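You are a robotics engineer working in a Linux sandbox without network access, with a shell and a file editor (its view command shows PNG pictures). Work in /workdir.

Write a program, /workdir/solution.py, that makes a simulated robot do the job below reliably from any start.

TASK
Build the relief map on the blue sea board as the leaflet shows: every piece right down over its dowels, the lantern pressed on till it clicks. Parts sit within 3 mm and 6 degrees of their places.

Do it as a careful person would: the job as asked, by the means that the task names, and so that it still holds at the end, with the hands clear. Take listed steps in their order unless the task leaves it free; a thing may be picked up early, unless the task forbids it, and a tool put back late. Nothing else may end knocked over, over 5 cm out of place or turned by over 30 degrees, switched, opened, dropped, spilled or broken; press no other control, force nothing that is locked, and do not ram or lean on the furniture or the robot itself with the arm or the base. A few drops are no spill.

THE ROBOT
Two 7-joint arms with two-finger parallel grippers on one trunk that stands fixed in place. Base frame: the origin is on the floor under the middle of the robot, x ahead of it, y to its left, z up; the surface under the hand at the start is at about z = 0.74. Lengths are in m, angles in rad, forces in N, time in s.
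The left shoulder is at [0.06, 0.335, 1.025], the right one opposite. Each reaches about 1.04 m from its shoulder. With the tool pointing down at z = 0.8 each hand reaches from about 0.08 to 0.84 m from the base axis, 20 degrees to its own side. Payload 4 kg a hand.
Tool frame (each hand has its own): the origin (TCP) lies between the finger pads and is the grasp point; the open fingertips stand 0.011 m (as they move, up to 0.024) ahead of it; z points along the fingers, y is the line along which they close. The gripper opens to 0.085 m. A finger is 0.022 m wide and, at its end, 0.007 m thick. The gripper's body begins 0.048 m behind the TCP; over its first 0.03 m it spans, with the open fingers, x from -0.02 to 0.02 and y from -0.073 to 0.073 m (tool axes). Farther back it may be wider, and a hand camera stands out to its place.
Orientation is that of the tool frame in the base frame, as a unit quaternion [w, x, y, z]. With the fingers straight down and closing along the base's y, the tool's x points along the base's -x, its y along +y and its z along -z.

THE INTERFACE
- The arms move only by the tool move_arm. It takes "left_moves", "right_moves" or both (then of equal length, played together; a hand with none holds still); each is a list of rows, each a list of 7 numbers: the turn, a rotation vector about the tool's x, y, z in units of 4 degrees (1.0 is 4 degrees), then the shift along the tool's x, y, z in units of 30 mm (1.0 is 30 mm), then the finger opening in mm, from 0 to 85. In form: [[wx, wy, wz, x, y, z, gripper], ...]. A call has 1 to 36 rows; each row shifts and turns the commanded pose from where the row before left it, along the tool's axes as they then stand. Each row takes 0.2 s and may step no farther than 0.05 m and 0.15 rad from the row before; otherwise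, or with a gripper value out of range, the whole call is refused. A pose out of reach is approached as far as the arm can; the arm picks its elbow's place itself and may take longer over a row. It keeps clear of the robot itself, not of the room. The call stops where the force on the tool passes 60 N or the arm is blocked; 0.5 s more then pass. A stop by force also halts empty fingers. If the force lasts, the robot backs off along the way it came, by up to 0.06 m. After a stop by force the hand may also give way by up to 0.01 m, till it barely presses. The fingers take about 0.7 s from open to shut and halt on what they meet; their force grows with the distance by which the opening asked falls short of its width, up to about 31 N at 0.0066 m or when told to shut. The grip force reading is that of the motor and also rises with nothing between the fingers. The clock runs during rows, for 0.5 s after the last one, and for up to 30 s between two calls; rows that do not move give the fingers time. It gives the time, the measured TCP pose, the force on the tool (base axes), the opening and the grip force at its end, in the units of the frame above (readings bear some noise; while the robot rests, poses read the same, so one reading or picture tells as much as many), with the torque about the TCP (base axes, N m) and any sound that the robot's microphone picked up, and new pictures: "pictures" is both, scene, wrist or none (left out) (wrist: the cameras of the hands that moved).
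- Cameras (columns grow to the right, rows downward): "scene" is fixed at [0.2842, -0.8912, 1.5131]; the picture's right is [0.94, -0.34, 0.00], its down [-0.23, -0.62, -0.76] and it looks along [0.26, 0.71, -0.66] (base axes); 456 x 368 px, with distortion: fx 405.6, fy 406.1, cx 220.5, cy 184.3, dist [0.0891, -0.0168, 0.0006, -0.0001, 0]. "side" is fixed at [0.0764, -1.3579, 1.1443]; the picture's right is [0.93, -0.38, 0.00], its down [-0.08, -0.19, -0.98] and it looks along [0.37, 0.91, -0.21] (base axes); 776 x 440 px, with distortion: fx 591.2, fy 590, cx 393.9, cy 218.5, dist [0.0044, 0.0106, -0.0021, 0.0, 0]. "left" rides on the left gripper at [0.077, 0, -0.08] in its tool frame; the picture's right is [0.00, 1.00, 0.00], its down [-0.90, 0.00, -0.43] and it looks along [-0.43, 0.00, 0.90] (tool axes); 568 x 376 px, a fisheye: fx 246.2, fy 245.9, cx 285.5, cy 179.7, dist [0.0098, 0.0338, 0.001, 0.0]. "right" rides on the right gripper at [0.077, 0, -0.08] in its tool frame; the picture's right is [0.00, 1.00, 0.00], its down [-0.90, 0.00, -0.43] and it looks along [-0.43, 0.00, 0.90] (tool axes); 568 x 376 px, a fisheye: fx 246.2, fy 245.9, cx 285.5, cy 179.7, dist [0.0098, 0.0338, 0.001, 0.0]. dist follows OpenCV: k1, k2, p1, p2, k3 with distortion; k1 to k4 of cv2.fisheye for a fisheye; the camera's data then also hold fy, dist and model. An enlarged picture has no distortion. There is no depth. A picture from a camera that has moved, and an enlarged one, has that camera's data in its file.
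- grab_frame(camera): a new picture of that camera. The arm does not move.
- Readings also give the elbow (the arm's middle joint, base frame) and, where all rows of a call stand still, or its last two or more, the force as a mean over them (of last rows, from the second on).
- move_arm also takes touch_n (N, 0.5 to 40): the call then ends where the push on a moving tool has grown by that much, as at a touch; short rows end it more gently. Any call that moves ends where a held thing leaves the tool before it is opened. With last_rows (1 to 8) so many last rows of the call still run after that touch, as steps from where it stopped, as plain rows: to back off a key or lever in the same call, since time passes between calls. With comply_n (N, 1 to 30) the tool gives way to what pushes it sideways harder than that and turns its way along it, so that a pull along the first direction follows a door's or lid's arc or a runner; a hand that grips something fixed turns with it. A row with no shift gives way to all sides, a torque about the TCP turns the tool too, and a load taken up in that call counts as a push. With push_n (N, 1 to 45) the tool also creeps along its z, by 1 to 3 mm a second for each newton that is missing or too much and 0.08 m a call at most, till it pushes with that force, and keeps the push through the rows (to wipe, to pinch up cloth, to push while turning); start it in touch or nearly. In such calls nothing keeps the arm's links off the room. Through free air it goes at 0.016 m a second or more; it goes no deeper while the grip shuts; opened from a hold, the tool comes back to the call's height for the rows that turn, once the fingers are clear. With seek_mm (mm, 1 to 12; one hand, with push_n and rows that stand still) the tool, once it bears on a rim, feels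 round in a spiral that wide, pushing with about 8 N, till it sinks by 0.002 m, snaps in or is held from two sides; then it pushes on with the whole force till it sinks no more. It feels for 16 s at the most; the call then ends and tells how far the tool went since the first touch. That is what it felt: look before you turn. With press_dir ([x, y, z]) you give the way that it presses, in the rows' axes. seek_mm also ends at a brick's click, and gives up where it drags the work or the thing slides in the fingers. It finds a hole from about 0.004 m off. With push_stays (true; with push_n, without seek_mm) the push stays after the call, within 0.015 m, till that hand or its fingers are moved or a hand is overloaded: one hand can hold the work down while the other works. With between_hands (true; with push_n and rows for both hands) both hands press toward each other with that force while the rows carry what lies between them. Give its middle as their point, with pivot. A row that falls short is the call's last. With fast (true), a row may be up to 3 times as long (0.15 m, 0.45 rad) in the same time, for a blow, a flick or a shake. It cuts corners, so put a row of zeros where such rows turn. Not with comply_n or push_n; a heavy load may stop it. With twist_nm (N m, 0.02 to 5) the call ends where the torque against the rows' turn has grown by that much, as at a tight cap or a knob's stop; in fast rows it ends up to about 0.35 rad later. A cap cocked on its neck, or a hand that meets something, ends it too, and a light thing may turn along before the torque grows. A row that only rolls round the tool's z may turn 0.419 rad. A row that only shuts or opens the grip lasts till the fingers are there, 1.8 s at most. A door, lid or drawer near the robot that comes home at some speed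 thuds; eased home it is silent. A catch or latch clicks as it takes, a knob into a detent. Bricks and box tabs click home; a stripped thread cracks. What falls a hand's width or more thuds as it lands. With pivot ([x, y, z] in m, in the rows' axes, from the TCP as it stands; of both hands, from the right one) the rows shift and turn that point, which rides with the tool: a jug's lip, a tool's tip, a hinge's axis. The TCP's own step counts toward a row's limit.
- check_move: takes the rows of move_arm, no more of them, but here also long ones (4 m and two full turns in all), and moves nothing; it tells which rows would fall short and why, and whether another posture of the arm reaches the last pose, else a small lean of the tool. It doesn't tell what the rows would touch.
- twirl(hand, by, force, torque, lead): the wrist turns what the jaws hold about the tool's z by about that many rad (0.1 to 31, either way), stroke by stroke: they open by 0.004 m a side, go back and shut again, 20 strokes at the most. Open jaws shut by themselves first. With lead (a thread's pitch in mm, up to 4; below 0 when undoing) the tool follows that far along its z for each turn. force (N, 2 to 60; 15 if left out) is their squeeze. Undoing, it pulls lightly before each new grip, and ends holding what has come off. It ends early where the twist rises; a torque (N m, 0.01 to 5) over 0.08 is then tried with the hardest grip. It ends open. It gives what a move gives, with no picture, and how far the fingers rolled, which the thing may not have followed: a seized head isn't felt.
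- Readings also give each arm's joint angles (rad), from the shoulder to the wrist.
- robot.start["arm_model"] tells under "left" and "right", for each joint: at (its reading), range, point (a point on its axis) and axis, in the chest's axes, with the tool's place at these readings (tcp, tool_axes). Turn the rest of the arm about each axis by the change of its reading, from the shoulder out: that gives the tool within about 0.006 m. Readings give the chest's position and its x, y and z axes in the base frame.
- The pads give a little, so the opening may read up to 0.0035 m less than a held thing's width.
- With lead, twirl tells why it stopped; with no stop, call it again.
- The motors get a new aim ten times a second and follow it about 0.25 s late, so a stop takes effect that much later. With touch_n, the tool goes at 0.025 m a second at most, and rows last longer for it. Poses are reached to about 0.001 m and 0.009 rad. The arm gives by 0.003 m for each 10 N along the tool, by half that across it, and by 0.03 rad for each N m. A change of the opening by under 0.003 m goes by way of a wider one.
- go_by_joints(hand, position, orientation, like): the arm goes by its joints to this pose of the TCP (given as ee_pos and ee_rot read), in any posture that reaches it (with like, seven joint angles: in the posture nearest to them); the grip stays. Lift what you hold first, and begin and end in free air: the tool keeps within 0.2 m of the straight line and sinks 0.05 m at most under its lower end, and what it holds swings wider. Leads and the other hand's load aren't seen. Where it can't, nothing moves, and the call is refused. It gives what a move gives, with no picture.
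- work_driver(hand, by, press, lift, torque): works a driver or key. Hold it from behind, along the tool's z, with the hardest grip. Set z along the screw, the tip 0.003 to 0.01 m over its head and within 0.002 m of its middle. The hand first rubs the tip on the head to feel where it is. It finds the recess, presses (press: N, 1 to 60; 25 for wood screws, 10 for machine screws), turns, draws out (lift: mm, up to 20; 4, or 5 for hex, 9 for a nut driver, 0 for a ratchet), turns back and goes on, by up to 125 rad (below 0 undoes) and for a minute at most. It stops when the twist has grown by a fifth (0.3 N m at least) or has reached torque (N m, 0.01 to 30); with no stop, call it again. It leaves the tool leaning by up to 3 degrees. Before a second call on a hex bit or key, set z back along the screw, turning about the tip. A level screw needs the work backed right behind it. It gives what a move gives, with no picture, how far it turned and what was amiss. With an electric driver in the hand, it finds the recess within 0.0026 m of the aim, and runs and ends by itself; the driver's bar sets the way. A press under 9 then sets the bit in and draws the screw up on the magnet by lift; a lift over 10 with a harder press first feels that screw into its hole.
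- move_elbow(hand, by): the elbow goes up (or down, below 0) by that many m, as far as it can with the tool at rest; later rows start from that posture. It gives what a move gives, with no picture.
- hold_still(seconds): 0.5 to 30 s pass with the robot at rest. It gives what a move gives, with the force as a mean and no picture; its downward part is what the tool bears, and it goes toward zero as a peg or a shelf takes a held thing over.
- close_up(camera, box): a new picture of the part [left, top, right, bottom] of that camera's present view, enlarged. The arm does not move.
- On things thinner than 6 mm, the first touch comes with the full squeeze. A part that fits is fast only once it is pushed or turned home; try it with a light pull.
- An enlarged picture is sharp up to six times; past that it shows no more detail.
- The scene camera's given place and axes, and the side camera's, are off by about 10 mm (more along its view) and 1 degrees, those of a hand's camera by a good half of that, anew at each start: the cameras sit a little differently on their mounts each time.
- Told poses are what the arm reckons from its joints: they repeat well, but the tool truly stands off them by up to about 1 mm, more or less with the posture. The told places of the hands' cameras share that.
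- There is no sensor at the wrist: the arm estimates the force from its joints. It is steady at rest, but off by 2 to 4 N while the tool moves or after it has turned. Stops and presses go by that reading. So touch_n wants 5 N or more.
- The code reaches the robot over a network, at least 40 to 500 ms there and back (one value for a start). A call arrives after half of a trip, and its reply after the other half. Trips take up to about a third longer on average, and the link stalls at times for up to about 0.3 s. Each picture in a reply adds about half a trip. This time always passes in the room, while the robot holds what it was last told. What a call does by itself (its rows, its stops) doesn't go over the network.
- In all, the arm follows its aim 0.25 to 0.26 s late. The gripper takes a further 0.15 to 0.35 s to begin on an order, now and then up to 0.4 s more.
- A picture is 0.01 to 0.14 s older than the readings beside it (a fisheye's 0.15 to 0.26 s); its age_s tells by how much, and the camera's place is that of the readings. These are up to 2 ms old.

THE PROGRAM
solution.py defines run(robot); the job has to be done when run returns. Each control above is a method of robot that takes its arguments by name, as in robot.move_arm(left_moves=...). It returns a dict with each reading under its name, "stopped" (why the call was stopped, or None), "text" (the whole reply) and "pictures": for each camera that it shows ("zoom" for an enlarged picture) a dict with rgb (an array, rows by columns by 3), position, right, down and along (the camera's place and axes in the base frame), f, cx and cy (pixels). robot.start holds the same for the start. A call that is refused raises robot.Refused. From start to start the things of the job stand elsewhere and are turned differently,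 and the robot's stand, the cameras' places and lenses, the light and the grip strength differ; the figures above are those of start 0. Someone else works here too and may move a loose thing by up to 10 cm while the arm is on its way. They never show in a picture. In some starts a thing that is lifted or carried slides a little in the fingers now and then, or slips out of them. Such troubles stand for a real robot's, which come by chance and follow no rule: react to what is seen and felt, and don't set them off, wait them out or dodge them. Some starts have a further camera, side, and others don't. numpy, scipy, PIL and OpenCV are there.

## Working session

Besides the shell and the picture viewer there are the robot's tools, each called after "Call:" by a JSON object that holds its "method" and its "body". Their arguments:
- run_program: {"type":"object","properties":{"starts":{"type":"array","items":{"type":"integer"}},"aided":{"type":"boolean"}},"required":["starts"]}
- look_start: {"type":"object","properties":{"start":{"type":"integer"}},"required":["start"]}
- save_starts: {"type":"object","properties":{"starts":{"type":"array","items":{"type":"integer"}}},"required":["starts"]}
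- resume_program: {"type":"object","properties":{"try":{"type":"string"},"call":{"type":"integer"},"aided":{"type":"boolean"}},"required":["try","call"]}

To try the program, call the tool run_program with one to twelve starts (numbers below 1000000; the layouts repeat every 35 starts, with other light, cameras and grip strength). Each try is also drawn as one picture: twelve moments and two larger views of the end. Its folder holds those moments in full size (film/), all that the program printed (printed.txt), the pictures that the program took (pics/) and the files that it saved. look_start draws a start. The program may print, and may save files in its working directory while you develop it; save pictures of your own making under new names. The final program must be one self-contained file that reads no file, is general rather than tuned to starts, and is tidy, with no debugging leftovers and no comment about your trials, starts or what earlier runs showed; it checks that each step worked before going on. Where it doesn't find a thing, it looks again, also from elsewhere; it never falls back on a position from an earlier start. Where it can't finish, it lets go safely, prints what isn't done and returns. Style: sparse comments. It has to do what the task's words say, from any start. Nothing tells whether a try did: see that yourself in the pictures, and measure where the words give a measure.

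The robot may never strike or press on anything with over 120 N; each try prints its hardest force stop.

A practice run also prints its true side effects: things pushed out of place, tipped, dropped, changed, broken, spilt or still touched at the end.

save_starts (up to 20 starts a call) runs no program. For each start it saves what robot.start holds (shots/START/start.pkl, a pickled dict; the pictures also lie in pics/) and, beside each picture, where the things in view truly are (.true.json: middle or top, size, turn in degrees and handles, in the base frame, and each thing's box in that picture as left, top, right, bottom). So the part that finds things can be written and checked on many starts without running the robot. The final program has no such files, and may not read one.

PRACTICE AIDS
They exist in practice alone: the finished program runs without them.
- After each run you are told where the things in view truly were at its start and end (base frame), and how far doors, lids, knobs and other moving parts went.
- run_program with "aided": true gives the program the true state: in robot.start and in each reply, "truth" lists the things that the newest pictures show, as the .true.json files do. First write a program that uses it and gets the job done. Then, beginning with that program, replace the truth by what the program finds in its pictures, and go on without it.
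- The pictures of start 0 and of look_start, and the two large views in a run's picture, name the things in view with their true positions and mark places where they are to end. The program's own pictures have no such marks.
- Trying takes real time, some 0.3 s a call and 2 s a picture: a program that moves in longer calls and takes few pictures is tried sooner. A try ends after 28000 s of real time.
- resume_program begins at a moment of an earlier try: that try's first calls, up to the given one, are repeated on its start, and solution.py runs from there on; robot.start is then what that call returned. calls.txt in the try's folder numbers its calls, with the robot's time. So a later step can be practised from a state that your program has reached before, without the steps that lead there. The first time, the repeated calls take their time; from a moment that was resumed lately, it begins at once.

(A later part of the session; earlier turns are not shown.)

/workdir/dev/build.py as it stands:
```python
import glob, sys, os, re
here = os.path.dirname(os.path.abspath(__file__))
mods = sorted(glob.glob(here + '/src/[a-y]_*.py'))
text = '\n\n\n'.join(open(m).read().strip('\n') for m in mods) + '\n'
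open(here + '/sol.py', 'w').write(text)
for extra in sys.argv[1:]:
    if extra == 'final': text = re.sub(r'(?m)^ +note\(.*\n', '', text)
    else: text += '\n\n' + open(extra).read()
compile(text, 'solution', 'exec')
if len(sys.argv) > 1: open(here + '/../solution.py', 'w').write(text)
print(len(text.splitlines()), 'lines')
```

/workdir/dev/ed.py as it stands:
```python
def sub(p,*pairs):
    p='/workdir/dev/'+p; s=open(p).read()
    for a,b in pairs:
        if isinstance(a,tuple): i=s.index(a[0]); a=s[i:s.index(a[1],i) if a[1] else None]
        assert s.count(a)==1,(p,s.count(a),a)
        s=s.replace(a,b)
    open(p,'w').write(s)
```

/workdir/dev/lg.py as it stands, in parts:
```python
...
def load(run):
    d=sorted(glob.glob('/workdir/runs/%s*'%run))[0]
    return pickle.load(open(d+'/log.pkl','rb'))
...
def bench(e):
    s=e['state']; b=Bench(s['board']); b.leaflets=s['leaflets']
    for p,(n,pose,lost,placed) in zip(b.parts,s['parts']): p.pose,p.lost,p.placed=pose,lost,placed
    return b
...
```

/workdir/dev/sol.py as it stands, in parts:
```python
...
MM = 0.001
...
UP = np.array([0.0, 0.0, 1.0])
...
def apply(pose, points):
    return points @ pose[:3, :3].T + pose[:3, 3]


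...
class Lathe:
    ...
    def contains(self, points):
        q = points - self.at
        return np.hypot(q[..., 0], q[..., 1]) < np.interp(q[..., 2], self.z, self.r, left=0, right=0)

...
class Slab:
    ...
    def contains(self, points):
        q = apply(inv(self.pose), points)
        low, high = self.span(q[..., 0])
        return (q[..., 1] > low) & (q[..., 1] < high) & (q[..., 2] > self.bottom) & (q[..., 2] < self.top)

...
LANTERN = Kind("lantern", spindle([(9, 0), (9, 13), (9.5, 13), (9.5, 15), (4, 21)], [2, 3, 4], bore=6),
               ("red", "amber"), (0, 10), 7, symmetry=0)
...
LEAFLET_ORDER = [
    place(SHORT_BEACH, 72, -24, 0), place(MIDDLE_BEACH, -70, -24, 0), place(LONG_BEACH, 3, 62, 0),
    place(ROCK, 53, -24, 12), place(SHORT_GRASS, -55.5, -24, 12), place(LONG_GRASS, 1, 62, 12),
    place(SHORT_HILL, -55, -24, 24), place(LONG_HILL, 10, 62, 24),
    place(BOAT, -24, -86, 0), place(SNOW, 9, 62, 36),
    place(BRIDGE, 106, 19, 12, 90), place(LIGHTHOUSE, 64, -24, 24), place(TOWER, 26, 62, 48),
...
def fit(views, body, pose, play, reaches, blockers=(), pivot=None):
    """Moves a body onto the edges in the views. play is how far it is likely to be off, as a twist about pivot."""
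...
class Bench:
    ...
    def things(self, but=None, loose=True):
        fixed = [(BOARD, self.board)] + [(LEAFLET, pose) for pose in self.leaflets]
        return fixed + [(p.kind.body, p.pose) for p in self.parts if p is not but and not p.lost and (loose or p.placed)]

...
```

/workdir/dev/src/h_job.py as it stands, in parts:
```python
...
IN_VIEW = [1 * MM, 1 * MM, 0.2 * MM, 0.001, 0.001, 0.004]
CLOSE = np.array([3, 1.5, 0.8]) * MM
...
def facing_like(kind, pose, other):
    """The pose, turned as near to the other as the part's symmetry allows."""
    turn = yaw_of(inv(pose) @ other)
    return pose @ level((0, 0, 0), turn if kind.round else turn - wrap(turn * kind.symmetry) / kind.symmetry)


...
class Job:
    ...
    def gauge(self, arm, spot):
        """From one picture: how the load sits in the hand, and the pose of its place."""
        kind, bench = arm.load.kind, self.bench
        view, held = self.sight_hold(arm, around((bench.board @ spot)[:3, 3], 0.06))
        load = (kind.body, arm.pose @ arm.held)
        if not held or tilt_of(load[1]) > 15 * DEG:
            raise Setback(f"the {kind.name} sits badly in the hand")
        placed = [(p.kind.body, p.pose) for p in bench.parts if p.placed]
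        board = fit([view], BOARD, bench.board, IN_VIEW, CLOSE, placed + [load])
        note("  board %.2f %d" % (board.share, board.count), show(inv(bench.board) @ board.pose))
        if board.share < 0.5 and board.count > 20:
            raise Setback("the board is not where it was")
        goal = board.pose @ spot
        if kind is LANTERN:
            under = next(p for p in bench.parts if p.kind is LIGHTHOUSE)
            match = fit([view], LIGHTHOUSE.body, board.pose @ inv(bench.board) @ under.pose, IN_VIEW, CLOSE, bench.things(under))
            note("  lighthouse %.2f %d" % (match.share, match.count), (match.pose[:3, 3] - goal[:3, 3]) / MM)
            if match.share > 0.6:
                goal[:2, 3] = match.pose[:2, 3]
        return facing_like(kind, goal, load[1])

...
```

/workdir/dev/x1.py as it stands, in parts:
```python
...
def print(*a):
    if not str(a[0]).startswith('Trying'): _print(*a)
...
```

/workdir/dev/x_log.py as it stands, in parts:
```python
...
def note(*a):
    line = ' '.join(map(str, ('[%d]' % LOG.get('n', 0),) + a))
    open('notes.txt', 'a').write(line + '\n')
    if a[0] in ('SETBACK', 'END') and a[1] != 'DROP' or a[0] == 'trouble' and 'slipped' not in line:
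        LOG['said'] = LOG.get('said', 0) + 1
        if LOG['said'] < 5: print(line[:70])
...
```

```bash
cd /workdir/dev; cat > /tmp/e2.py <<'EOF'
from ed import sub
sub('src/h_job.py', (('''        goal = board.pose @ spot
        if kind is LANTERN:''', '''        return facing_like(kind, goal, load[1])'''),
'''        goal, foot = board.pose @ spot, apply(bench.board @ spot, -2 * MM * UP[None])
        for under in bench.parts if kind.round else ():  # the piece beneath is a nearer guide than the board's edge
            if under.placed and under.kind.body.contains(apply(inv(under.pose), foot))[0]:
                starts = under.pose, board.pose @ inv(bench.board) @ under.pose
                matches = [fit([view], under.kind.body, start, IN_VIEW, CLOSE, bench.things(under)) for start in starts]
                match = max(matches, key=lambda match: match.share)
                note("  under %s %.2f %d" % (under.kind.name, match.share, match.count), (apply(match.pose @ inv(under.pose), foot)[0] - goal[:3, 3]) / MM)
                if match.share > 0.6:
                    goal[:2, 3] = apply(match.pose @ inv(under.pose), foot)[0, :2]
'''))
EOF
PYTHONPATH=. python /tmp/e2.py && python build.py x_log.py x1.py && cat > un.py <<'EOF'
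from lg import *
for kind,spot in LEAFLET_ORDER:
    if kind.round:
        foot=apply(spot,-2*MM*UP[None])
        print(kind.name,[k.name for k,s in LEAFLET_ORDER if k.body.contains(apply(inv(s),foot))[0]])
EOF
python un.py
```

```text
2220 lines
lighthouse ['rock']
tower ['snow']
tree ['long beach']
tree ['long grass']
tree ['middle beach']
tree ['short hill']
lantern ['lighthouse']
```

Call:
{"method": "run_program", "body": {"starts": [40,61,46,48,51,53]}}

```text
start 40: the program ran to its end; ended at 809 s after 307 calls; force stops 0; side effects: none; picture: runs/022_start40/film.png
truly, at the start (base frame, m): long beach layer middle [0.597, 0.328, 0.746], turned -1.0 degrees; middle beach layer middle [0.768, 0.595, 0.746], turned -4.0 degrees; short beach layer middle [0.529, -0.083, 0.746], turned -175.0 degrees; long grass layer middle [0.857, 0.433, 0.746], turned 180.0 degrees; short grass layer middle [0.67, -0.138, 0.746], turned 124.0 degrees; rock layer middle [0.786, -0.292, 0.746], turned 67.0 degrees; long hill layer middle [0.684, 0.493, 0.746], turned -160.0 degrees; short hill layer middle [0.624, -0.318, 0.746], turned -148.0 degrees; snow layer middle [0.466, 0.45, 0.746], turned 96.0 degrees; model tree middle [0.597, -0.251, 0.762], turned 86.0 degrees; model tree middle [0.653, -0.221, 0.762], turned -50.0 degrees; model tree middle [0.367, -0.261, 0.762], turned -154.0 degrees; model tree middle [0.592, -0.146, 0.762], turned -18.0 degrees; castle tower middle [0.421, -0.059, 0.761], turned -152.0 degrees; model lighthouse middle [0.671, -0.421, 0.768], turned 171.0 degrees; model bridge middle [0.858, -0.13, 0.751], turned 160.0 degrees
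truly, at the end (base frame, m): long beach layer middle [0.729, 0.118, 0.766], turned -90.0 degrees; middle beach layer middle [0.644, 0.19, 0.766], turned -90.0 degrees; short beach layer middle [0.644, 0.047, 0.766], turned -90.0 degrees; long grass layer middle [0.729, 0.119, 0.778], turned -90.0 degrees; short grass layer middle [0.643, 0.175, 0.778], turned -90.0 degrees; rock layer middle [0.643, 0.066, 0.778], turned -90.0 degrees; long hill layer middle [0.729, 0.109, 0.79], turned -90.0 degrees; short hill layer middle [0.643, 0.175, 0.79], turned -90.0 degrees; snow layer middle [0.73, 0.11, 0.802], turned -90.0 degrees; model tree middle [0.643, 0.233, 0.794], turned 47.0 degrees; model tree middle [0.643, 0.161, 0.818], turned -8.0 degrees; model tree middle [0.729, 0.219, 0.794], turned -99.0 degrees; model tree middle [0.729, 0.181, 0.806], turned -22.0 degrees; castle tower middle [0.729, 0.093, 0.829], turned -126.0 degrees; model lighthouse middle [0.644, 0.056, 0.812], turned 10.0 degrees; model bridge middle [0.686, 0.014, 0.783], turned 180.0 degrees
[65] trouble the long beach is not where it was
The relief map is built.
real 1067 s, cpu 104 s, 207 calls, 95 views

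start 61: the program ran to its end; ended at 843 s after 281 calls; force stops 0; side effects: none; picture: runs/022_start61/film.png
truly, at the start (base frame, m): long beach layer middle [0.667, 0.171, 0.746], turned 179.0 degrees; middle beach layer middle [0.45, 0.126, 0.746], turned 47.0 degrees; short beach layer middle [0.538, -0.258, 0.746], turned -175.0 degrees; long grass layer middle [0.894, 0.377, 0.746], turned -70.0 degrees; short grass layer middle [0.439, -0.348, 0.746], turned -9.0 degrees; rock layer middle [0.692, -0.309, 0.746], turned -99.0 degrees; long hill layer middle [0.654, 0.471, 0.746], turned -1.0 degrees; short hill layer middle [0.76, -0.244, 0.746], turned 3.0 degrees; snow layer middle [0.662, 0.301, 0.746], turned -55.0 degrees; model tree middle [0.807, -0.482, 0.762], turned 47.0 degrees; model tree middle [0.744, -0.392, 0.762], turned 11.0 degrees; model tree middle [0.677, -0.547, 0.762], turned -122.0 degrees; model tree middle [0.463, -0.44, 0.762], turned -9.0 degrees; castle tower middle [0.618, -0.603, 0.761], turned -23.0 degrees; model lighthouse middle [0.726, -0.506, 0.768], turned 24.0 degrees; model bridge middle [0.893, -0.443, 0.751], turned -45.0 degrees
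truly, at the end (base frame, m): long beach layer middle [0.729, -0.032, 0.766], turned -90.0 degrees; middle beach layer middle [0.643, 0.04, 0.766], turned -90.0 degrees; short beach layer middle [0.643, -0.103, 0.766], turned -90.0 degrees; long grass layer middle [0.728, -0.031, 0.778], turned -90.0 degrees; short grass layer middle [0.643, 0.025, 0.778], turned -91.0 degrees; rock layer middle [0.643, -0.084, 0.778], turned -89.0 degrees; long hill layer middle [0.729, -0.041, 0.79], turned -90.0 degrees; short hill layer middle [0.643, 0.025, 0.79], turned -90.0 degrees; snow layer middle [0.729, -0.039, 0.802], turned -90.0 degrees; model tree middle [0.643, 0.011, 0.818], turned 82.0 degrees; model tree middle [0.729, 0.032, 0.806], turned 50.0 degrees; model tree middle [0.729, 0.07, 0.794], turned -71.0 degrees; model tree middle [0.643, 0.084, 0.794], turned 22.0 degrees; castle tower middle [0.729, -0.056, 0.829], turned 29.0 degrees; model lighthouse middle [0.643, -0.094, 0.812], turned 61.0 degrees; model bridge middle [0.686, -0.136, 0.783], turned 0.0 degrees
[81] trouble there is no way to take the rock
[116] trouble the long grass has been moved
[211] trouble the tower is not where it was
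The relief map is built.
real 1059 s, cpu 82 s, 193 calls, 86 views

start 46: the program ran to its end; ended at 764 s after 289 calls; force stops 0; side effects: none; picture: runs/022_start46/film.png
truly, at the start (base frame, m): long beach layer middle [0.579, 0.221, 0.746], turned -177.0 degrees; middle beach layer middle [0.441, 0.4, 0.746], turned -140.0 degrees; short beach layer middle [0.577, -0.193, 0.746], turned -168.0 degrees; long grass layer middle [0.685, 0.316, 0.746], turned 13.0 degrees; short grass layer middle [0.52, -0.305, 0.746], turned -153.0 degrees; rock layer middle [0.643, -0.283, 0.746], turned -86.0 degrees; long hill layer middle [0.617, 0.522, 0.746], turned -158.0 degrees; short hill layer middle [0.413, -0.512, 0.746], turned 103.0 degrees; snow layer middle [0.556, 0.319, 0.746], turned 91.0 degrees; model tree middle [0.391, 0.003, 0.762], turned 2.0 degrees; model tree middle [0.333, -0.4, 0.762], turned 171.0 degrees; model tree middle [0.398, -0.239, 0.762], turned 20.0 degrees; model tree middle [0.5, -0.494, 0.762], turned -17.0 degrees; castle tower middle [0.559, -0.401, 0.761], turned -114.0 degrees; model lighthouse middle [0.881, -0.402, 0.768], turned 98.0 degrees; model bridge middle [0.714, -0.44, 0.751], turned 85.0 degrees
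truly, at the end (base frame, m): long beach layer middle [0.679, 0.018, 0.766], turned -90.0 degrees; middle beach layer middle [0.593, 0.089, 0.766], turned -90.0 degrees; short beach layer middle [0.593, -0.052, 0.766], turned -90.0 degrees; long grass layer middle [0.679, 0.02, 0.778], turned -90.0 degrees; short grass layer middle [0.593, 0.075, 0.778], turned -90.0 degrees; rock layer middle [0.593, -0.034, 0.778], turned -90.0 degrees; long hill layer middle [0.679, 0.01, 0.79], turned -90.0 degrees; short hill layer middle [0.593, 0.075, 0.79], turned -90.0 degrees; snow layer middle [0.68, 0.011, 0.802], turned -90.0 degrees; model tree middle [0.679, 0.12, 0.794], turned 29.0 degrees; model tree middle [0.593, 0.061, 0.818], turned 169.0 degrees; model tree middle [0.679, 0.081, 0.806], turned 64.0 degrees; model tree middle [0.593, 0.134, 0.794], turned 30.0 degrees; castle tower middle [0.679, -0.006, 0.829], turned -84.0 degrees; model lighthouse middle [0.593, -0.044, 0.812], turned 111.0 degrees; model bridge middle [0.636, -0.086, 0.783], turned 180.0 degrees
[160] SETBACK travel True fell short (-16.0 -44.5 65.6 | -25.8 4.1 -71
The relief map is built.
real 977 s, cpu 73 s, 196 calls, 90 views

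start 48: the program ran to its end; ended at 852 s after 309 calls; force stops 0; side effects: none; picture: runs/022_start48/film.png
truly, at the start (base frame, m): long beach layer middle [0.67, 0.192, 0.746], turned -178.0 degrees; middle beach layer middle [0.535, 0.383, 0.746], turned 91.0 degrees; short beach layer middle [0.615, -0.329, 0.746], turned 99.0 degrees; long grass layer middle [0.635, 0.435, 0.746], turned 100.0 degrees; short grass layer middle [0.454, -0.222, 0.746], turned 160.0 degrees; rock layer middle [0.851, -0.541, 0.746], turned -84.0 degrees; long hill layer middle [0.789, 0.344, 0.746], turned -109.0 degrees; short hill layer middle [0.753, -0.366, 0.746], turned -3.0 degrees; snow layer middle [0.448, 0.231, 0.746], turned -166.0 degrees; model tree middle [0.807, -0.422, 0.762], turned 0.0 degrees; model tree middle [0.634, -0.572, 0.762], turned -17.0 degrees; model tree middle [0.681, -0.48, 0.762], turned -93.0 degrees; model tree middle [0.577, -0.465, 0.762], turned 117.0 degrees; castle tower middle [0.484, -0.511, 0.761], turned -36.0 degrees; model lighthouse middle [0.78, -0.291, 0.768], turned 52.0 degrees; model bridge middle [0.743, -0.231, 0.751], turned 8.0 degrees
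truly, at the end (base frame, m): long beach layer middle [0.729, -0.032, 0.766], turned -90.0 degrees; middle beach layer middle [0.643, 0.04, 0.766], turned -90.0 degrees; short beach layer middle [0.643, -0.102, 0.766], turned -90.0 degrees; long grass layer middle [0.729, -0.031, 0.778], turned -90.0 degrees; short grass layer middle [0.642, 0.025, 0.778], turned -90.0 degrees; rock layer middle [0.643, -0.084, 0.778], turned -90.0 degrees; long hill layer middle [0.728, -0.041, 0.79], turned -90.0 degrees; short hill layer middle [0.643, 0.025, 0.79], turned -90.0 degrees; snow layer middle [0.73, -0.04, 0.802], turned -90.0 degrees; model tree middle [0.643, 0.011, 0.818], turned 35.0 degrees; model tree middle [0.729, 0.032, 0.806], turned 41.0 degrees; model tree middle [0.729, 0.07, 0.794], turned -47.0 degrees; model tree middle [0.643, 0.084, 0.794], turned 164.0 degrees; castle tower middle [0.729, -0.056, 0.829], turned 73.0 degrees; model lighthouse middle [0.643, -0.094, 0.812], turned 68.0 degrees; model bridge middle [0.686, -0.136, 0.783], turned 0.0 degrees
[208] trouble the tower is not where it was
The relief map is built.
real 1069 s, cpu 89 s, 203 calls, 103 views

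start 51: the program ran to its end; ended at 693 s after 250 calls; force stops 0; side effects: none; picture: runs/022_start51/film.png
truly, at the start (base frame, m): long beach layer middle [0.658, 0.328, 0.746], turned 175.0 degrees; middle beach layer middle [0.537, 0.466, 0.746], turned 100.0 degrees; short beach layer middle [0.674, -0.134, 0.746], turned -5.0 degrees; long grass layer middle [0.675, 0.418, 0.746], turned -7.0 degrees; short grass layer middle [0.547, -0.116, 0.746], turned -96.0 degrees; rock layer middle [0.815, -0.313, 0.746], turned -149.0 degrees; long hill layer middle [0.875, 0.517, 0.746], turned -90.0 degrees; short hill layer middle [0.642, -0.403, 0.746], turned -7.0 degrees; snow layer middle [0.435, 0.05, 0.746], turned 93.0 degrees; model tree middle [0.559, -0.211, 0.762], turned 64.0 degrees; model tree middle [0.708, -0.326, 0.762], turned 136.0 degrees; model tree middle [0.419, -0.122, 0.762], turned -6.0 degrees; model tree middle [0.474, -0.189, 0.762], turned 22.0 degrees; castle tower middle [0.479, -0.338, 0.761], turned 82.0 degrees; model lighthouse middle [0.363, -0.046, 0.768], turned -125.0 degrees; model bridge middle [0.691, -0.22, 0.751], turned -179.0 degrees
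truly, at the end (base frame, m): long beach layer middle [0.679, 0.117, 0.766], turned -90.0 degrees; middle beach layer middle [0.593, 0.19, 0.766], turned -90.0 degrees; short beach layer middle [0.593, 0.047, 0.766], turned -90.0 degrees; long grass layer middle [0.679, 0.12, 0.778], turned -90.0 degrees; short grass layer middle [0.593, 0.176, 0.778], turned -90.0 degrees; rock layer middle [0.593, 0.067, 0.778], turned -90.0 degrees; long hill layer middle [0.679, 0.11, 0.79], turned -90.0 degrees; short hill layer middle [0.593, 0.175, 0.79], turned -90.0 degrees; snow layer middle [0.68, 0.11, 0.802], turned -90.0 degrees; model tree middle [0.594, 0.234, 0.794], turned 26.0 degrees; model tree middle [0.594, 0.161, 0.818], turned 177.0 degrees; model tree middle [0.679, 0.22, 0.794], turned 30.0 degrees; model tree middle [0.68, 0.181, 0.806], turned 57.0 degrees; castle tower middle [0.679, 0.093, 0.829], turned 172.0 degrees; model lighthouse middle [0.594, 0.056, 0.812], turned -138.0 degrees; model bridge middle [0.635, 0.014, 0.783], turned 180.0 degrees
The relief map is built.
real 867 s, cpu 51 s, 171 calls, 77 views

start 53: the program ran to its end; ended at 765 s after 274 calls; force stops 0; side effects: none; picture: runs/022_start53/film.png
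truly, at the start (base frame, m): long beach layer middle [0.623, 0.401, 0.746], turned 178.0 degrees; middle beach layer middle [0.705, 0.641, 0.746], turned 71.0 degrees; short beach layer middle [0.593, -0.098, 0.746], turned -115.0 degrees; long grass layer middle [0.441, 0.532, 0.746], turned -162.0 degrees; short grass layer middle [0.465, -0.079, 0.746], turned -87.0 degrees; rock layer middle [0.715, -0.105, 0.746], turned 152.0 degrees; long hill layer middle [0.828, 0.508, 0.746], turned 114.0 degrees; short hill layer middle [0.806, -0.185, 0.746], turned 82.0 degrees; snow layer middle [0.593, 0.616, 0.746], turned 2.0 degrees; model tree middle [0.425, -0.329, 0.762], turned 117.0 degrees; model tree middle [0.552, -0.259, 0.762], turned 133.0 degrees; model tree middle [0.653, -0.373, 0.762], turned 157.0 degrees; model tree middle [0.581, -0.353, 0.762], turned 62.0 degrees; castle tower middle [0.63, -0.289, 0.761], turned -65.0 degrees; model lighthouse middle [0.76, -0.283, 0.768], turned -49.0 degrees; model bridge middle [0.901, -0.15, 0.751], turned -86.0 degrees
truly, at the end (base frame, m): long beach layer middle [0.679, 0.167, 0.766], turned -90.0 degrees; middle beach layer middle [0.593, 0.24, 0.766], turned -90.0 degrees; short beach layer middle [0.593, 0.097, 0.766], turned -90.0 degrees; long grass layer middle [0.679, 0.17, 0.778], turned -91.0 degrees; short grass layer middle [0.593, 0.226, 0.778], turned -90.0 degrees; rock layer middle [0.593, 0.116, 0.778], turned -90.0 degrees; long hill layer middle [0.679, 0.16, 0.79], turned -90.0 degrees; short hill layer middle [0.593, 0.225, 0.79], turned -90.0 degrees; snow layer middle [0.68, 0.161, 0.802], turned -90.0 degrees; model tree middle [0.679, 0.27, 0.794], turned 132.0 degrees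; model tree middle [0.679, 0.231, 0.806], turned -123.0 degrees; model tree middle [0.593, 0.284, 0.794], turned 172.0 degrees; model tree middle [0.593, 0.211, 0.818], turned 152.0 degrees; castle tower middle [0.679, 0.144, 0.829], turned -65.0 degrees; model lighthouse middle [0.594, 0.106, 0.812], turned -19.0 degrees; model bridge middle [0.636, 0.063, 0.783], turned -180.0 degrees
The relief map is built.
real 947 s, cpu 72 s, 185 calls, 87 views
```

```bash
cd /workdir/dev; python ins.py 022 | tail -8; grep -B3 -A5 "no way to take the rock" ../runs/022_start61/notes.txt | cut -c1-150; grep -B3 -A6 "tower is not where" ../runs/022_start61/notes.txt ../runs/022_start48/notes.txt -h | cut -c1-150; grep -B3 -A3 "SETBACK travel" ../runs/022_start46/notes.txt | cut -c1-120; grep -h "second press\|felt" ../runs/022_*/notes.txt | cut -c1-60
```

```text
bridge 6 {1: 6}
lighthouse 6 {1: 5, 2: 1}
tower 6 {1: 6}
tree 24 {1: 22, 2: 2}
lantern 6 {1: 6}
022_start46 lighthouse right -30 n 2 board (0.91, 97.0, -0.7, 0.4, 0.2) hold (0.79, 126.0, 1.3, -0.6, 0.5) ('0.5', '-0.2', '9.3')
022_start48 tree right 20 n 2 board (0.95, 40.0, 0.5, 0.5, 0.0) hold (1.0, 21.0, 0.2, -0.1, 0.1) ('-1.2', '-0.2', '7.9')
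022_start48 tree right -15 n 2 board (0.92, 25.0, 0.0, -0.5, -0.1) hold (0.98, 42.0, 0.6, -0.7, -1.4) ('0.9', '0.5', '8.9')
[76] width 32.0 of 32.1 (-0.4 0.7 -0.6 | 0.0 -0.1 0.1) [ 1.7 -1.6  2.8] True
[78]   hold 1.00 74 (0.2 -0.7 0.3 | 0.0 0.0 0.2)
[79] put down [ 0.54 -0.3   0.77] (-0.4 0.3 0.3 | 0.2 -0.1 -0.1)
[81] trouble there is no way to take the rock
[83] plan 0.1 direct
[85] take right lean 20 roll -0 moved (0.9 -0.6 0.6 | 0.0 -0.0 -0.1)
[87] width 35.2 of 34.9 (0.4 -0.1 0.3 | 0.2 -0.0 -0.1) [-0.5  0.7  0.5] True
[89]   hold 0.99 78 (1.0 0.0 0.2 | 0.0 0.0 0.0)
[89]   board 0.96 51 (-0.0 -0.0 0.0 | 0.0 -0.0 0.1)
[209]   set lighthouse 0.87 139 (0.3 0.0 1.1 | -0.2 0.4 -0.0) board 0.88 120 (0.8 -0.1 -0.1 | -0.0 -0.1 -0.0)
[209] == tower
[209] plan 0.2 direct
[211] trouble the tower is not where it was
[214] riddle shade [ 0.62 -0.61  0.75] 38
[218] examine tower [ 0.62 -0.6   0.78] 0.72 94 [ 0.62 -0.6   0.76] tilt 0
[218] plan 0.2 direct
[220] take right lean 10 roll -0 moved (-0.3 0.4 0.0 | -0.0 0.0 -0.0)
[222] width 26.4 of 27.0 (-0.0 0.2 0.5 | -0.0 0.3 -0.1) [-0.1 -0.4  3.1] True
[224]   hold 0.85 46 (-0.5 -0.0 -0.0 | -0.0 0.0 -0.0)
--
[206]   set lighthouse 0.87 126 (0.3 0.3 0.5 | -0.1 0.2 -0.0) board 0.94 129 (0.3 -0.1 0.4 | -0.0 0.0 -0.0)
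[206] == tower
[206] rescue
[208] trouble the tower is not where it was
[215] examine tower [0.46 0.24 0.76] 0.12 162 [0.45 0.24 0.75] tilt 92
[223] examine tower [0.58 0.   0.8 ] 0.24 177 [0.58 0.   0.78] tilt 167
[229] examine tower [0.73 0.15 0.76] 0.22 81 [0.71 0.13 0.76] tilt 85
[240] examine tower [ 0.49 -0.51  0.77] 0.90 88 [ 0.48 -0.51  0.76] tilt 3
[240] plan 0.4 direct
[242] take right lean 10 roll 0 moved (-0.2 1.0 0.1 | 0.0 0.0 0.0)
[155] lay down [0.44 0.36 0.75] lean 0 roll 50 tilt 40
[157]   hold 1.00 43 (-0.7 -0.5 0.2 | -0.0 0.3 0.3)
[158] put down [0.45 0.37 0.77] (0.7 1.1 -2.2 | -0.2 0.2 0.1)
[160] SETBACK travel True fell short (-16.0 -44.5 65.6 | -25.8 4.1 -71.2) [-0.53  1.27 -0.41  0.64 -0.03  2.05  1.02] [0
[168] examine long hill [0.44 0.35 0.75] 0.99 362 [0.44 0.35 0.74] tilt 1
[168] plan 1.4 direct
[170] take left lean 0 roll -0 moved (-0.7 -0.7 0.9 | 0.0 0.0 -0.1)
[15] felt 760.688680154276 761.1425223103871 6.8
[15] felt 759.343703904128 757.6337501208566 6.4
[15] felt 760.3365101920953 759.9083385972043 6.7
[15] felt 760.3238853132146 759.3545668951797 6.8
[15] felt 760.1944740141319 759.3352525548331 7.5
[15] felt 759.3053085551012 759.2648449609621 7.0
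```

```bash
cd /workdir/dev; python build.py final; python lint.py | grep -v shadow; grep -n note ../solution.py; wc ../solution.py
```

```text
2139 lines
once: ['run']
long: []
  2139  14505 112466 ../solution.py
```

```bash
cd /workdir; sed -n 1,420p solution.py
```

```text
"""Builds the relief map of the leaflet on the sea board with the two hand cameras."""
import contextlib
import functools
import itertools
from dataclasses import dataclass

import cv2
import numpy as np
from numpy.linalg import inv, norm
from scipy.interpolate import CubicSpline
from scipy.optimize import least_squares
from scipy.spatial import cKDTree
from scipy.spatial.transform import Rotation

MM = 0.001
DEG = np.pi / 180
UP = np.array([0.0, 0.0, 1.0])
HANDS = ("left", "right")
SIDE = {"left": 1, "right": -1}


class Setback(Exception):
    """A step did not work out and may be tried again."""


# ---------------------------------------------------------------- poses

def frame(origin=(0, 0, 0), axes=np.eye(3)):
    pose = np.eye(4)
    pose[:3, :3], pose[:3, 3] = axes, origin
    return pose


def twist(x):
    return frame(x[:3], Rotation.from_rotvec(x[3:6]).as_matrix())


def untwist(pose):
    return np.r_[pose[:3, 3], Rotation.from_matrix(pose[:3, :3]).as_rotvec()]


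def level(origin, yaw=0.0):
    return twist(np.r_[origin, 0, 0, yaw])


def shifted(pose, shift):
    return frame(shift) @ pose


def apply(pose, points):
    return points @ pose[:3, :3].T + pose[:3, 3]


def yaw_of(pose):
    return np.arctan2(pose[1, 0], pose[0, 0])


def tilt_of(pose):
    return np.arccos(np.clip(pose[2, 2], -1, 1))


def wrap(angle):
    return (angle + np.pi) % (2 * np.pi) - np.pi


def unit(v):
    return v / (norm(v, axis=-1, keepdims=True) + 1e-12)


def grid(*axes):
    return np.stack(np.meshgrid(*axes, indexing="ij"), -1).reshape(-1, len(axes))


def spread(low, high, step):
    return np.linspace(low, high, int(np.ceil((high - low) / step - 1e-9)) + 1)


# ---------------------------------------------------------------- solids
# A solid's edges(eye) gives points, tangents, outward directions and which of them show as edges.

def circle(angles):
    return np.stack([np.cos(angles), np.sin(angles), 0 * angles], -1)


def stack(groups):
    return tuple(np.concatenate(column) for column in zip(*groups))


class Lathe:
    """A turned solid. The profile lists (radius, height) in mm from the foot up; lines are rims that show as creases."""

    def __init__(self, profile, at=(0, 0), lines=(), skip=()):
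        self.r, self.z = np.array(profile, float).T * MM
        self.at = np.r_[at, 0] * MM
        self.lines, self.skip = list(lines), list(skip)
        self.low = self.at + [-self.r.max(), -self.r.max(), self.z[0]]
        self.high = self.at + [self.r.max(), self.r.max(), self.z[-1]]

    def contains(self, points):
        q = points - self.at
        return np.hypot(q[..., 0], q[..., 1]) < np.interp(q[..., 2], self.z, self.r, left=0, right=0)

    def skin(self, fineness=1):
        heights = np.unique(np.r_[self.z, spread(self.z[0], self.z[-1], 5 * MM / fineness)])
        rings = np.interp(heights, self.z, self.r)[:, None, None] * circle(np.arange(12 * fineness) * np.pi / 6 / fineness)
        return (rings + heights[:, None, None] * UP).reshape(-1, 3) + self.at

    def edges(self, eye):
        eye = eye - self.at
        away, toward = np.hypot(*eye[:2]) + 1e-9, np.arctan2(eye[1], eye[0])
        r, z = np.r_[0, self.r, 0], np.r_[self.z[0], self.z, self.z[-1]]
        dr, dz = np.diff(r), np.diff(z)
        bias = dz * r[:-1] + dr * (eye[2] - z[:-1])
        groups = []
        for k in range(len(self.r)):
            angles = spread(0, 2 * np.pi, np.clip(0.012 * norm(eye) / self.r[k], 0.1, 0.26) if self.r[k] > 5 * MM else 0.45)[:-1]
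            below, above = (dz[j] * away * np.cos(angles) > bias[j] for j in (k, k + 1))
            shows = (below | above) if k in self.lines else (below != above)
            out = circle(toward + angles)
            groups.append((self.r[k] * out + self.z[k] * UP, np.cross(UP, out), out, shows & (k not in self.skip)))
        for k in np.flatnonzero(dz > 2.2 * MM):
            cosine = bias[k] / (dz[k] * away)
            count = int(dz[k] / (2.2 * MM) + 0.01)
            along = (np.arange(count)[:, None] + 0.5) / count
            for side in (-1, 1):
                out = circle(np.full(count, toward + side * np.arccos(np.clip(cosine, -1, 1))))
                step = dr[k] * out + dz[k] * UP
                groups.append((r[k] * out + z[k] * UP + along * step, unit(step), out, np.full(count, abs(cosine) < 0.95)))
        points, *rest = stack(groups)
        return (points + self.at, *rest)


class Slab:
    """A plate with an anticlockwise outline and holes (x, diameter) on its x axis, in mm, set in place by pose."""

    def __init__(self, outline, bottom, top, holes=(), pose=np.eye(4), marks=(), foot=True):
        self.outline = np.array(outline, float) * MM
        self.bottom, self.top, self.pose, self.foot = bottom * MM, top * MM, pose, foot
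        self.holes = np.array(holes, float).reshape(-1, 2) * [MM, MM / 2]
        ring = np.roll(self.outline, -self.outline[:, 0].argmin(), 0)
        turn = ring[:, 0].argmax()
        self.lower, self.upper = ring[:turn + 1].T, np.r_[ring[turn:], ring[:1]][::-1].T
        self.rim = self.sample(self.outline)
        self.prints = [self.sample(np.array(mark) * MM) for mark in marks]
        for x, radius in self.holes:
            out = circle(np.arange(20) * np.pi / 10)
            self.prints.append(([x, 0, 0] + radius * out, np.cross(out, UP)))
        self.low, self.high = self.skin().min(0), self.skin().max(0)

    @staticmethod
    def sample(outline):
        ring = np.c_[np.r_[outline, outline[:1]], np.zeros(len(outline) + 1)]
        length = np.r_[0, np.cumsum(norm(np.diff(ring, axis=0), axis=1))]
        stations = spread(0, length[-1], np.clip(length[-1] / 150, 2.5 * MM, 6 * MM))[:-1] + 1.1 * MM
        points, ahead = (np.stack([np.interp(stations + d, length, c) for c in ring.T], 1) for d in (0, 1e-5))
        return points, unit(ahead - points)

    def span(self, x):
        return np.interp(x, *self.lower, left=0, right=0), np.interp(x, *self.upper, left=0, right=0)

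    def contains(self, points):
        q = apply(inv(self.pose), points)
        low, high = self.span(q[..., 0])
        return (q[..., 1] > low) & (q[..., 1] < high) & (q[..., 2] > self.bottom) & (q[..., 2] < self.top)

    def skin(self, fineness=1):
        inner = grid(*(spread(a, b, 8 * MM) for a, b in zip(self.outline.min(0), self.outline.max(0))), [self.top])
        low, high = self.span(inner[:, 0])
        rims = [self.rim[0] + z * UP for z in np.linspace(self.bottom, self.top, fineness + 1)]
        return apply(self.pose, np.concatenate(rims + [inner[(inner[:, 1] > low) & (inner[:, 1] < high)]]))

    def edges(self, eye):
        eye = apply(inv(self.pose), eye)
        near, far = (self.top, self.bottom) if eye[2] > self.bottom else (self.bottom, self.top)
        groups = [(p + near * UP, t, np.cross(t, UP), np.ones(len(p), bool)) for p, t in [self.rim] + self.prints]
        points, tangents = self.rim[0] + far * UP, self.rim[1]
        out = np.cross(tangents, UP)
        groups.append((points, tangents, out, ((unit(eye - points) * out).sum(1) > 0.15) & self.foot))
        points, tangents, out, shows = stack(groups)
        return apply(self.pose, points), tangents @ self.pose[:3, :3].T, out @ self.pose[:3, :3].T, shows


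class Body:
    """Solids that move as one. Those listed as hiding only block the view."""

    def __init__(self, solids, hiding=()):
        self.solids, self.bulk = list(solids), list(solids) + list(hiding)
        self.skin = np.concatenate([s.skin() for s in self.bulk])
        self.low, self.high = self.skin.min(0), self.skin.max(0)
        self.middle, self.size = (self.low + self.high) / 2, self.high - self.low
        self.radius = norm(self.skin - self.middle, axis=1).max()

    def contains(self, points):
        inside = np.zeros(points.shape[:-1], bool)
        within = ((points > self.low) & (points < self.high)).all(-1)
        q = points[within]
        hit = np.zeros(len(q), bool)
        for s in self.bulk:
            near = ((q > s.low) & (q < s.high)).all(-1)
            if near.any():
                hit[near] |= s.contains(q[near])
        inside[within] = hit
        return inside

    def edges(self, eye):
        return stack([s.edges(eye) for s in self.solids])


def rectangle(x0, y0, x1, y1):
    return [(x0, y0), (x1, y0), (x1, y1), (x0, y1)]


def mirrored(half):
    return list(half) + [(x, -y) for x, y in half[::-1] if y]


def shore(length, width, radii):
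    """The outline whose radii, in percent of an ellipse's, are given at even steps round it."""
    radii = np.array(radii.split(), float) / 100
    curve = CubicSpline(np.linspace(0, 2 * np.pi, len(radii) + 1), np.r_[radii, radii[0]], bc_type="periodic")
    angles = np.linspace(0, 2 * np.pi, 240, endpoint=False)
    return curve(angles)[:, None] * circle(angles)[:, :2] * [length / 2, width / 2]


UPRIGHT = twist([0, 0, 0, np.pi / 2, 0, 0])


# ---------------------------------------------------------------- the kit
# Board frame, in mm: x along the long side toward the star, y away from the star, z up from the blue face.

BOARD_THICKNESS = 20 * MM
BOARD_HEIGHT = 0.74 + BOARD_THICKNESS  # till it has been measured
DOWELS = [  # x, y, height, diameter
    (-100, 62, 22, 6), (-62, 62, 34, 6), (-12, 62, 47, 9), (26, 62, 58, 6), (106, 62, 22, 6),
    (-114, -24, 22, 6), (-70, -24, 35, 9), (-41, -24, 46, 6), (40, -24, 23, 9), (64, -24, 34, 6), (106, -24, 22, 6),
    (-40, -86, 11, 9), (-8, -86, 11, 6),
]
OPEN_SEA = np.array([65, -72, 0]) * MM
STAR = circle(np.arange(8) * np.pi / 4)[:, :2] * np.tile([[18.8], [5.1]], (4, 1)) + [120.2, -84.7]
SEA = Slab(rectangle(-149.65, -109.65, 149.65, 109.65), -20, 0, marks=[STAR], foot=False)
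BOARD = Body([SEA] + [Lathe([(d / 2, 0), (d / 2, h - 1.2), (d / 2 - 1.2, h)], (x, y), skip=[0]) for x, y, h, d in DOWELS])
SHEET = Slab(rectangle(-210, 0, 210, 300), -9, 0, pose=twist([0, 0, 2 * MM, 60 * DEG, 0, 0]), foot=False,
             marks=[rectangle(51, 12, 145, 84), rectangle(-202, 8, 202, 97)])
LEAFLET = Body([SHEET], [Slab(rectangle(-210, 0, 210, 200), 0, 3), Slab(rectangle(-150, 130, 150, 200), 0, 200)])


@dataclass(eq=False)
class Kind:
    """A sort of part. It is held at grip (x, z), depth behind the fingertips, with the pads turned by skew."""
    name: str
    body: Body
    tints: tuple  # by which it stands out from the table
    grip: tuple = (0, 0)
    depth: float = 6
    skew: float = 0
    symmetry: int = 1  # equal poses in a full turn; 0 for a turned part
    warmth: float = 0  # of a grey part: the log of its red/blue against the table's

    @property
    def round(self):
        return self.symmetry == 0

    @property
    def flat(self):
        return len(self.body.bulk) == 1 and not self.round

    @property
    def looks(self):
        """The tints that it may show in light and shade."""
        return self.tints + GREYS * (self.tints[0] in GREYS)

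    @property
    def axis(self):
        return UP if self.round else circle(np.array(self.skew))

    @property
    def steady(self):
        """The tilt from which it surely falls back upright."""
        return (12 if self.round else 66 if self.flat else 36) * DEG


def layer(name, tint, size, holes, radii, grip=0, skew=0, warmth=0):
    return Kind(name, Body([Slab(shore(*size, radii), 0, 12, holes)]), (tint,), (grip, 0), skew=skew * DEG, warmth=warmth)


TINTS = {  # log of red/green, blue/green and green, each against the table's
    "table": (0, 0, 0), "shade": (0.03, -0.04, -0.45), "white": (-0.04, 0.03, 0.38), "sand": (0.02, -0.39, 0.3),
    "green": (-0.28, -0.8, 0.1), "fir": (-0.48, -0.34, -0.55), "brown": (0.34, -0.43, -0.29),
    "walnut": (0.38, -0.17, -0.9), "red": (0.85, -0.06, -0.87), "amber": (0.18, -1.4, 0.15), "blue": (-0.51, 0.32, -0.05),
}
GREYS = ("table", "shade", "white")

LONG_BEACH = layer(
    "long beach", "sand", (252, 57), [(-103, 7), (-65, 7), (-15, 10), (23, 7), (103, 7)],
    "98.9 99.2 100.5 102.2 103.9 105.8 106.9 104.1 96.8 96.9 99.8 102.2 95.2 89.4 88.6 95.8 100.2 96.9 93.6 96.3 "
    "106.5 107.9 106.2 104.6 103.7 103.0 102.0 101.1 100.7 101.1 102.1 103.3 104.8 106.6 108.1 104.5 98.7 100.3 "
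    "103.6 96.0 89.7 93.1 98.1 91.5 89.7 98.4 102.6 98.6 97.8 105.0 106.9 105.0 103.2 101.8 100.5 99.4", 3, -1.8)
MIDDLE_BEACH = layer(
    "middle beach", "sand", (132, 55), [(-44, 7), (0, 10), (29, 7)],
    "99.7 100.6 102.6 105.0 107.3 108.7 106.5 97.5 90.7 90.6 94.9 101.3 103.4 101.3 99.7 100.4 103.0 103.9 102.5 100.6 "
    "99.7 100.6 102.0 102.9 103.0 104.1 106.3 105.8 95.6 88.6 90.6 99.1 103.3 100.5 98.4 100.5 104.9 105.0 102.8 100.6",
    0, -6.2)
SHORT_BEACH = layer(
    "short beach", "sand", (112, 54), [(-32, 10), (-8, 7), (34, 7)],
    "99.9 101.7 104.4 103.6 97.1 94.7 97.4 99.6 97.4 94.7 97.1 103.6 104.4 101.6 "
    "99.9 101.7 105.1 106.6 98.8 93.0 97.0 99.0 94.3 92.0 101.3 107.5 105.1 101.7", 0, 1.2)
LONG_GRASS = layer(
    "long grass", "green", (164, 49), [(-63, 7), (-13, 10), (25, 7)],
    "100.8 101.8 103.9 105.9 105.6 102.9 95.2 93.6 96.5 99.3 95.8 90.2 88.8 96.5 106.5 107.5 106.0 104.6 103.3 101.8 "
    "101.0 101.9 103.3 103.7 104.2 105.9 106.8 96.5 89.4 93.8 97.7 94.0 89.4 94.8 105.3 104.8 102.8 101.6 102.2 101.5",
    0, 4)
SHORT_GRASS = layer(
    "short grass", "green", (83, 44), [(-14.5, 10), (14.5, 7)],
    "99.6 101.1 104.2 107.2 109.2 107.8 99.6 92.1 90.8 96.2 105.1 108.0 105.8 101.5 "
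    "99.5 101.1 103.8 103.3 103.9 106.1 104.8 97.0 92.5 95.6 105.6 108.8 105.6 101.6", 0, 5.8)
ROCK = layer(
    "rock", "shade", (59, 35), [(-13, 10), (11, 7)],
    "100.9 102.9 107.6 112.5 113.9 108.2 100.7 97.4 100.1 106.8 111.0 109.0 104.1 99.5 "
    "97.6 99.5 104.5 110.3 113.4 109.0 100.8 97.7 102.2 111.8 116.3 113.3 107.8 103.2", -1, warmth=-0.045)
LONG_HILL = layer(
    "long hill", "brown", (108, 41), [(-22, 10), (16, 7)],
    "100.0 101.9 105.6 108.7 105.4 93.9 89.5 93.4 101.7 104.3 102.8 102.3 102.5 101.0 "
    "99.7 101.5 105.0 105.6 98.3 95.7 100.0 99.9 94.0 92.7 102.9 108.7 105.4 101.8", 0, -6)
SHORT_HILL = layer(
    "short hill", "brown", (64, 34), [(-15, 10), (14, 7)],
    "99.7 101.5 105.1 107.0 103.2 96.5 92.8 93.9 100.1 107.8 110.5 108.7 104.8 101.0 "
    "99.1 101.0 105.8 109.2 108.1 99.5 92.5 92.5 99.3 108.3 111.2 109.2 105.5 101.5", 0, -4)
SNOW = layer(
    "snow", "white", (78, 34), [(-21, 10), (17, 7)],
    "99.7 101.4 103.5 102.5 99.3 98.0 99.5 101.9 103.3 102.6 102.2 102.9 103.1 101.2 "
    "99.7 101.5 105.3 108.3 105.7 95.5 90.1 92.8 101.4 106.8 106.1 104.7 103.3 101.2", 0, -6)

HULL = Slab(mirrored([(-28, -8.9), (-12, -10.9), (12, -10.4), (24.8, -7), (35.8, 0)]), 0, 12, [(-16, 10), (16, 7)])
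SAIL = Slab([(-22.5, 16), (-1, 16), (-1, 46)], -0.8, 0.8, pose=UPRIGHT, foot=False)
BOAT = Kind("boat", Body([HULL, Lathe([(1.4, 12), (1.4, 46)], skip=[0])], [SAIL]), ("walnut",))
DECK = Slab(mirrored([(-54.8, -7.8), (-52.8, -9.8), (52.8, -9.8), (54.8, -7.8)]), 0, 10.5, [(-43, 7), (43, 7)])
ARCH = [(-34.5, 10), (34.5, 10), (34.5, 14), (18, 21), (0, 23), (-18, 21), (-34.5, 14)]
BRIDGE = Kind("bridge", Body([DECK], [Slab(ARCH, z, z + 3.5, pose=UPRIGHT) for z in (-10, 6.5)]), ("red",), symmetry=2)


def spindle(profile, lines, bore=7, hiding=()):
    return Body([Lathe(profile, lines=[0, *lines]), Lathe([(bore / 2, 0), (bore / 2, 0.5)], lines=[0], skip=[1])], hiding)


TREE = Kind("tree", spindle([(8, 0), (8, 13), (12.5, 13), (12.5, 28.4), (9.1, 36.3), (2.4, 44.3)], [2]),
            ("fir",), (0, 21), 11, symmetry=0)
LIGHTHOUSE = Kind("lighthouse", spindle([(11.6, 0), (11.3, 20.6), (11.15, 33), (10.95, 47), (13, 47), (13, 50),
                                         (3, 50), (3, 55.5), (2, 56.5)], [1, 2, 5]),
                  ("white", "red"), (0, 48), 16, symmetry=0)
TOWER = Kind("tower", spindle([(11.5, 0), (11.5, 31), (13.5, 33.5), (13.5, 37)], [], hiding=[Lathe([(13.2, 37), (13.2, 42)])]),
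             ("shade",), (0, 35), 16, symmetry=0, warmth=0.075)
LANTERN = Kind("lantern", spindle([(9, 0), (9, 13), (9.5, 13), (9.5, 15), (4, 21)], [2, 3, 4], bore=6),
               ("red", "amber"), (0, 10), 7, symmetry=0)


def place(kind, x, y, z, turn=0):
    return kind, level(np.array([x, y, z]) * MM, turn * DEG)


LEAFLET_ORDER = [
    place(SHORT_BEACH, 72, -24, 0), place(MIDDLE_BEACH, -70, -24, 0), place(LONG_BEACH, 3, 62, 0),
    place(ROCK, 53, -24, 12), place(SHORT_GRASS, -55.5, -24, 12), place(LONG_GRASS, 1, 62, 12),
    place(SHORT_HILL, -55, -24, 24), place(LONG_HILL, 10, 62, 24),
    place(BOAT, -24, -86, 0), place(SNOW, 9, 62, 36),
    place(BRIDGE, 106, 19, 12, 90), place(LIGHTHOUSE, 64, -24, 24), place(TOWER, 26, 62, 48),
    place(TREE, -100, 62, 12), place(TREE, -62, 62, 24), place(TREE, -114, -24, 12), place(TREE, -41, -24, 36),
    place(LANTERN, 64, -24, 74),
]


# ---------------------------------------------------------------- pictures

SIGHT_STEPS = np.r_[1.0:12:1.5, 12:60:3, 60:330:6] * MM


def camera_pose(picture):
    axes = np.stack([picture[key] for key in ("right", "down", "along")], 1)
    return frame(picture["position"], Rotation.from_matrix(axes).as_matrix())


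def to_pixels(lens, points):
    x, y, z = np.moveaxis(points, -1, 0)
    if lens.get("model") == "fisheye":
        aside = np.hypot(x, y) + 1e-12
        angle = np.arctan2(aside, z)
        scale = angle * np.polyval(np.r_[lens["dist"][::-1], 1], angle ** 2) / aside
    else:
        scale = 1 / np.maximum(z, 1e-4)
    return np.stack([lens["cx"] + lens["f"] * x * scale, lens["cy"] + lens.get("fy", lens["f"]) * y * scale], -1)


def hidden(points, eye, blockers):
    """Which points the (body, pose) pairs hide from the eye."""
    toward, result = unit(eye - points), np.zeros(len(points), bool)
    for body, pose in blockers:
        offset = apply(pose, body.middle) - points
        along = np.clip((offset * toward).sum(1), 0, norm(eye - points, axis=1))
        near = np.flatnonzero((norm(offset - along[:, None] * toward, axis=1) < body.radius) & ~result)
        if len(near):
            start, way = apply(inv(pose), points[near]), toward[near] @ pose[:3, :3]
            result[near] = body.contains(start[:, None] + SIGHT_STEPS[:, None] * way[:, None]).any(1)
    return result


class View:
    """A picture with its camera's pose, as corrected by mount. A hand's picture also has the tool's pose and boxes."""

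    def __init__(self, picture, told, mount=np.eye(4), tool=np.eye(4), boxes=np.zeros((0, 2, 3))):
        self.lens, self.tool, self.boxes = picture, tool, boxes
        self.image = np.asarray(picture["rgb"], np.float32)
        self.size = np.array(self.image.shape[1::-1])
        self.told, self.pose = told, told @ mount
        steps = self.image[::4, 3:] - self.image[::4, :-3]
        self.grain = 1.0 + 1.5 * np.median(norm(steps, axis=2))

    @property
    def eye(self):
        return self.pose[:3, 3]
```

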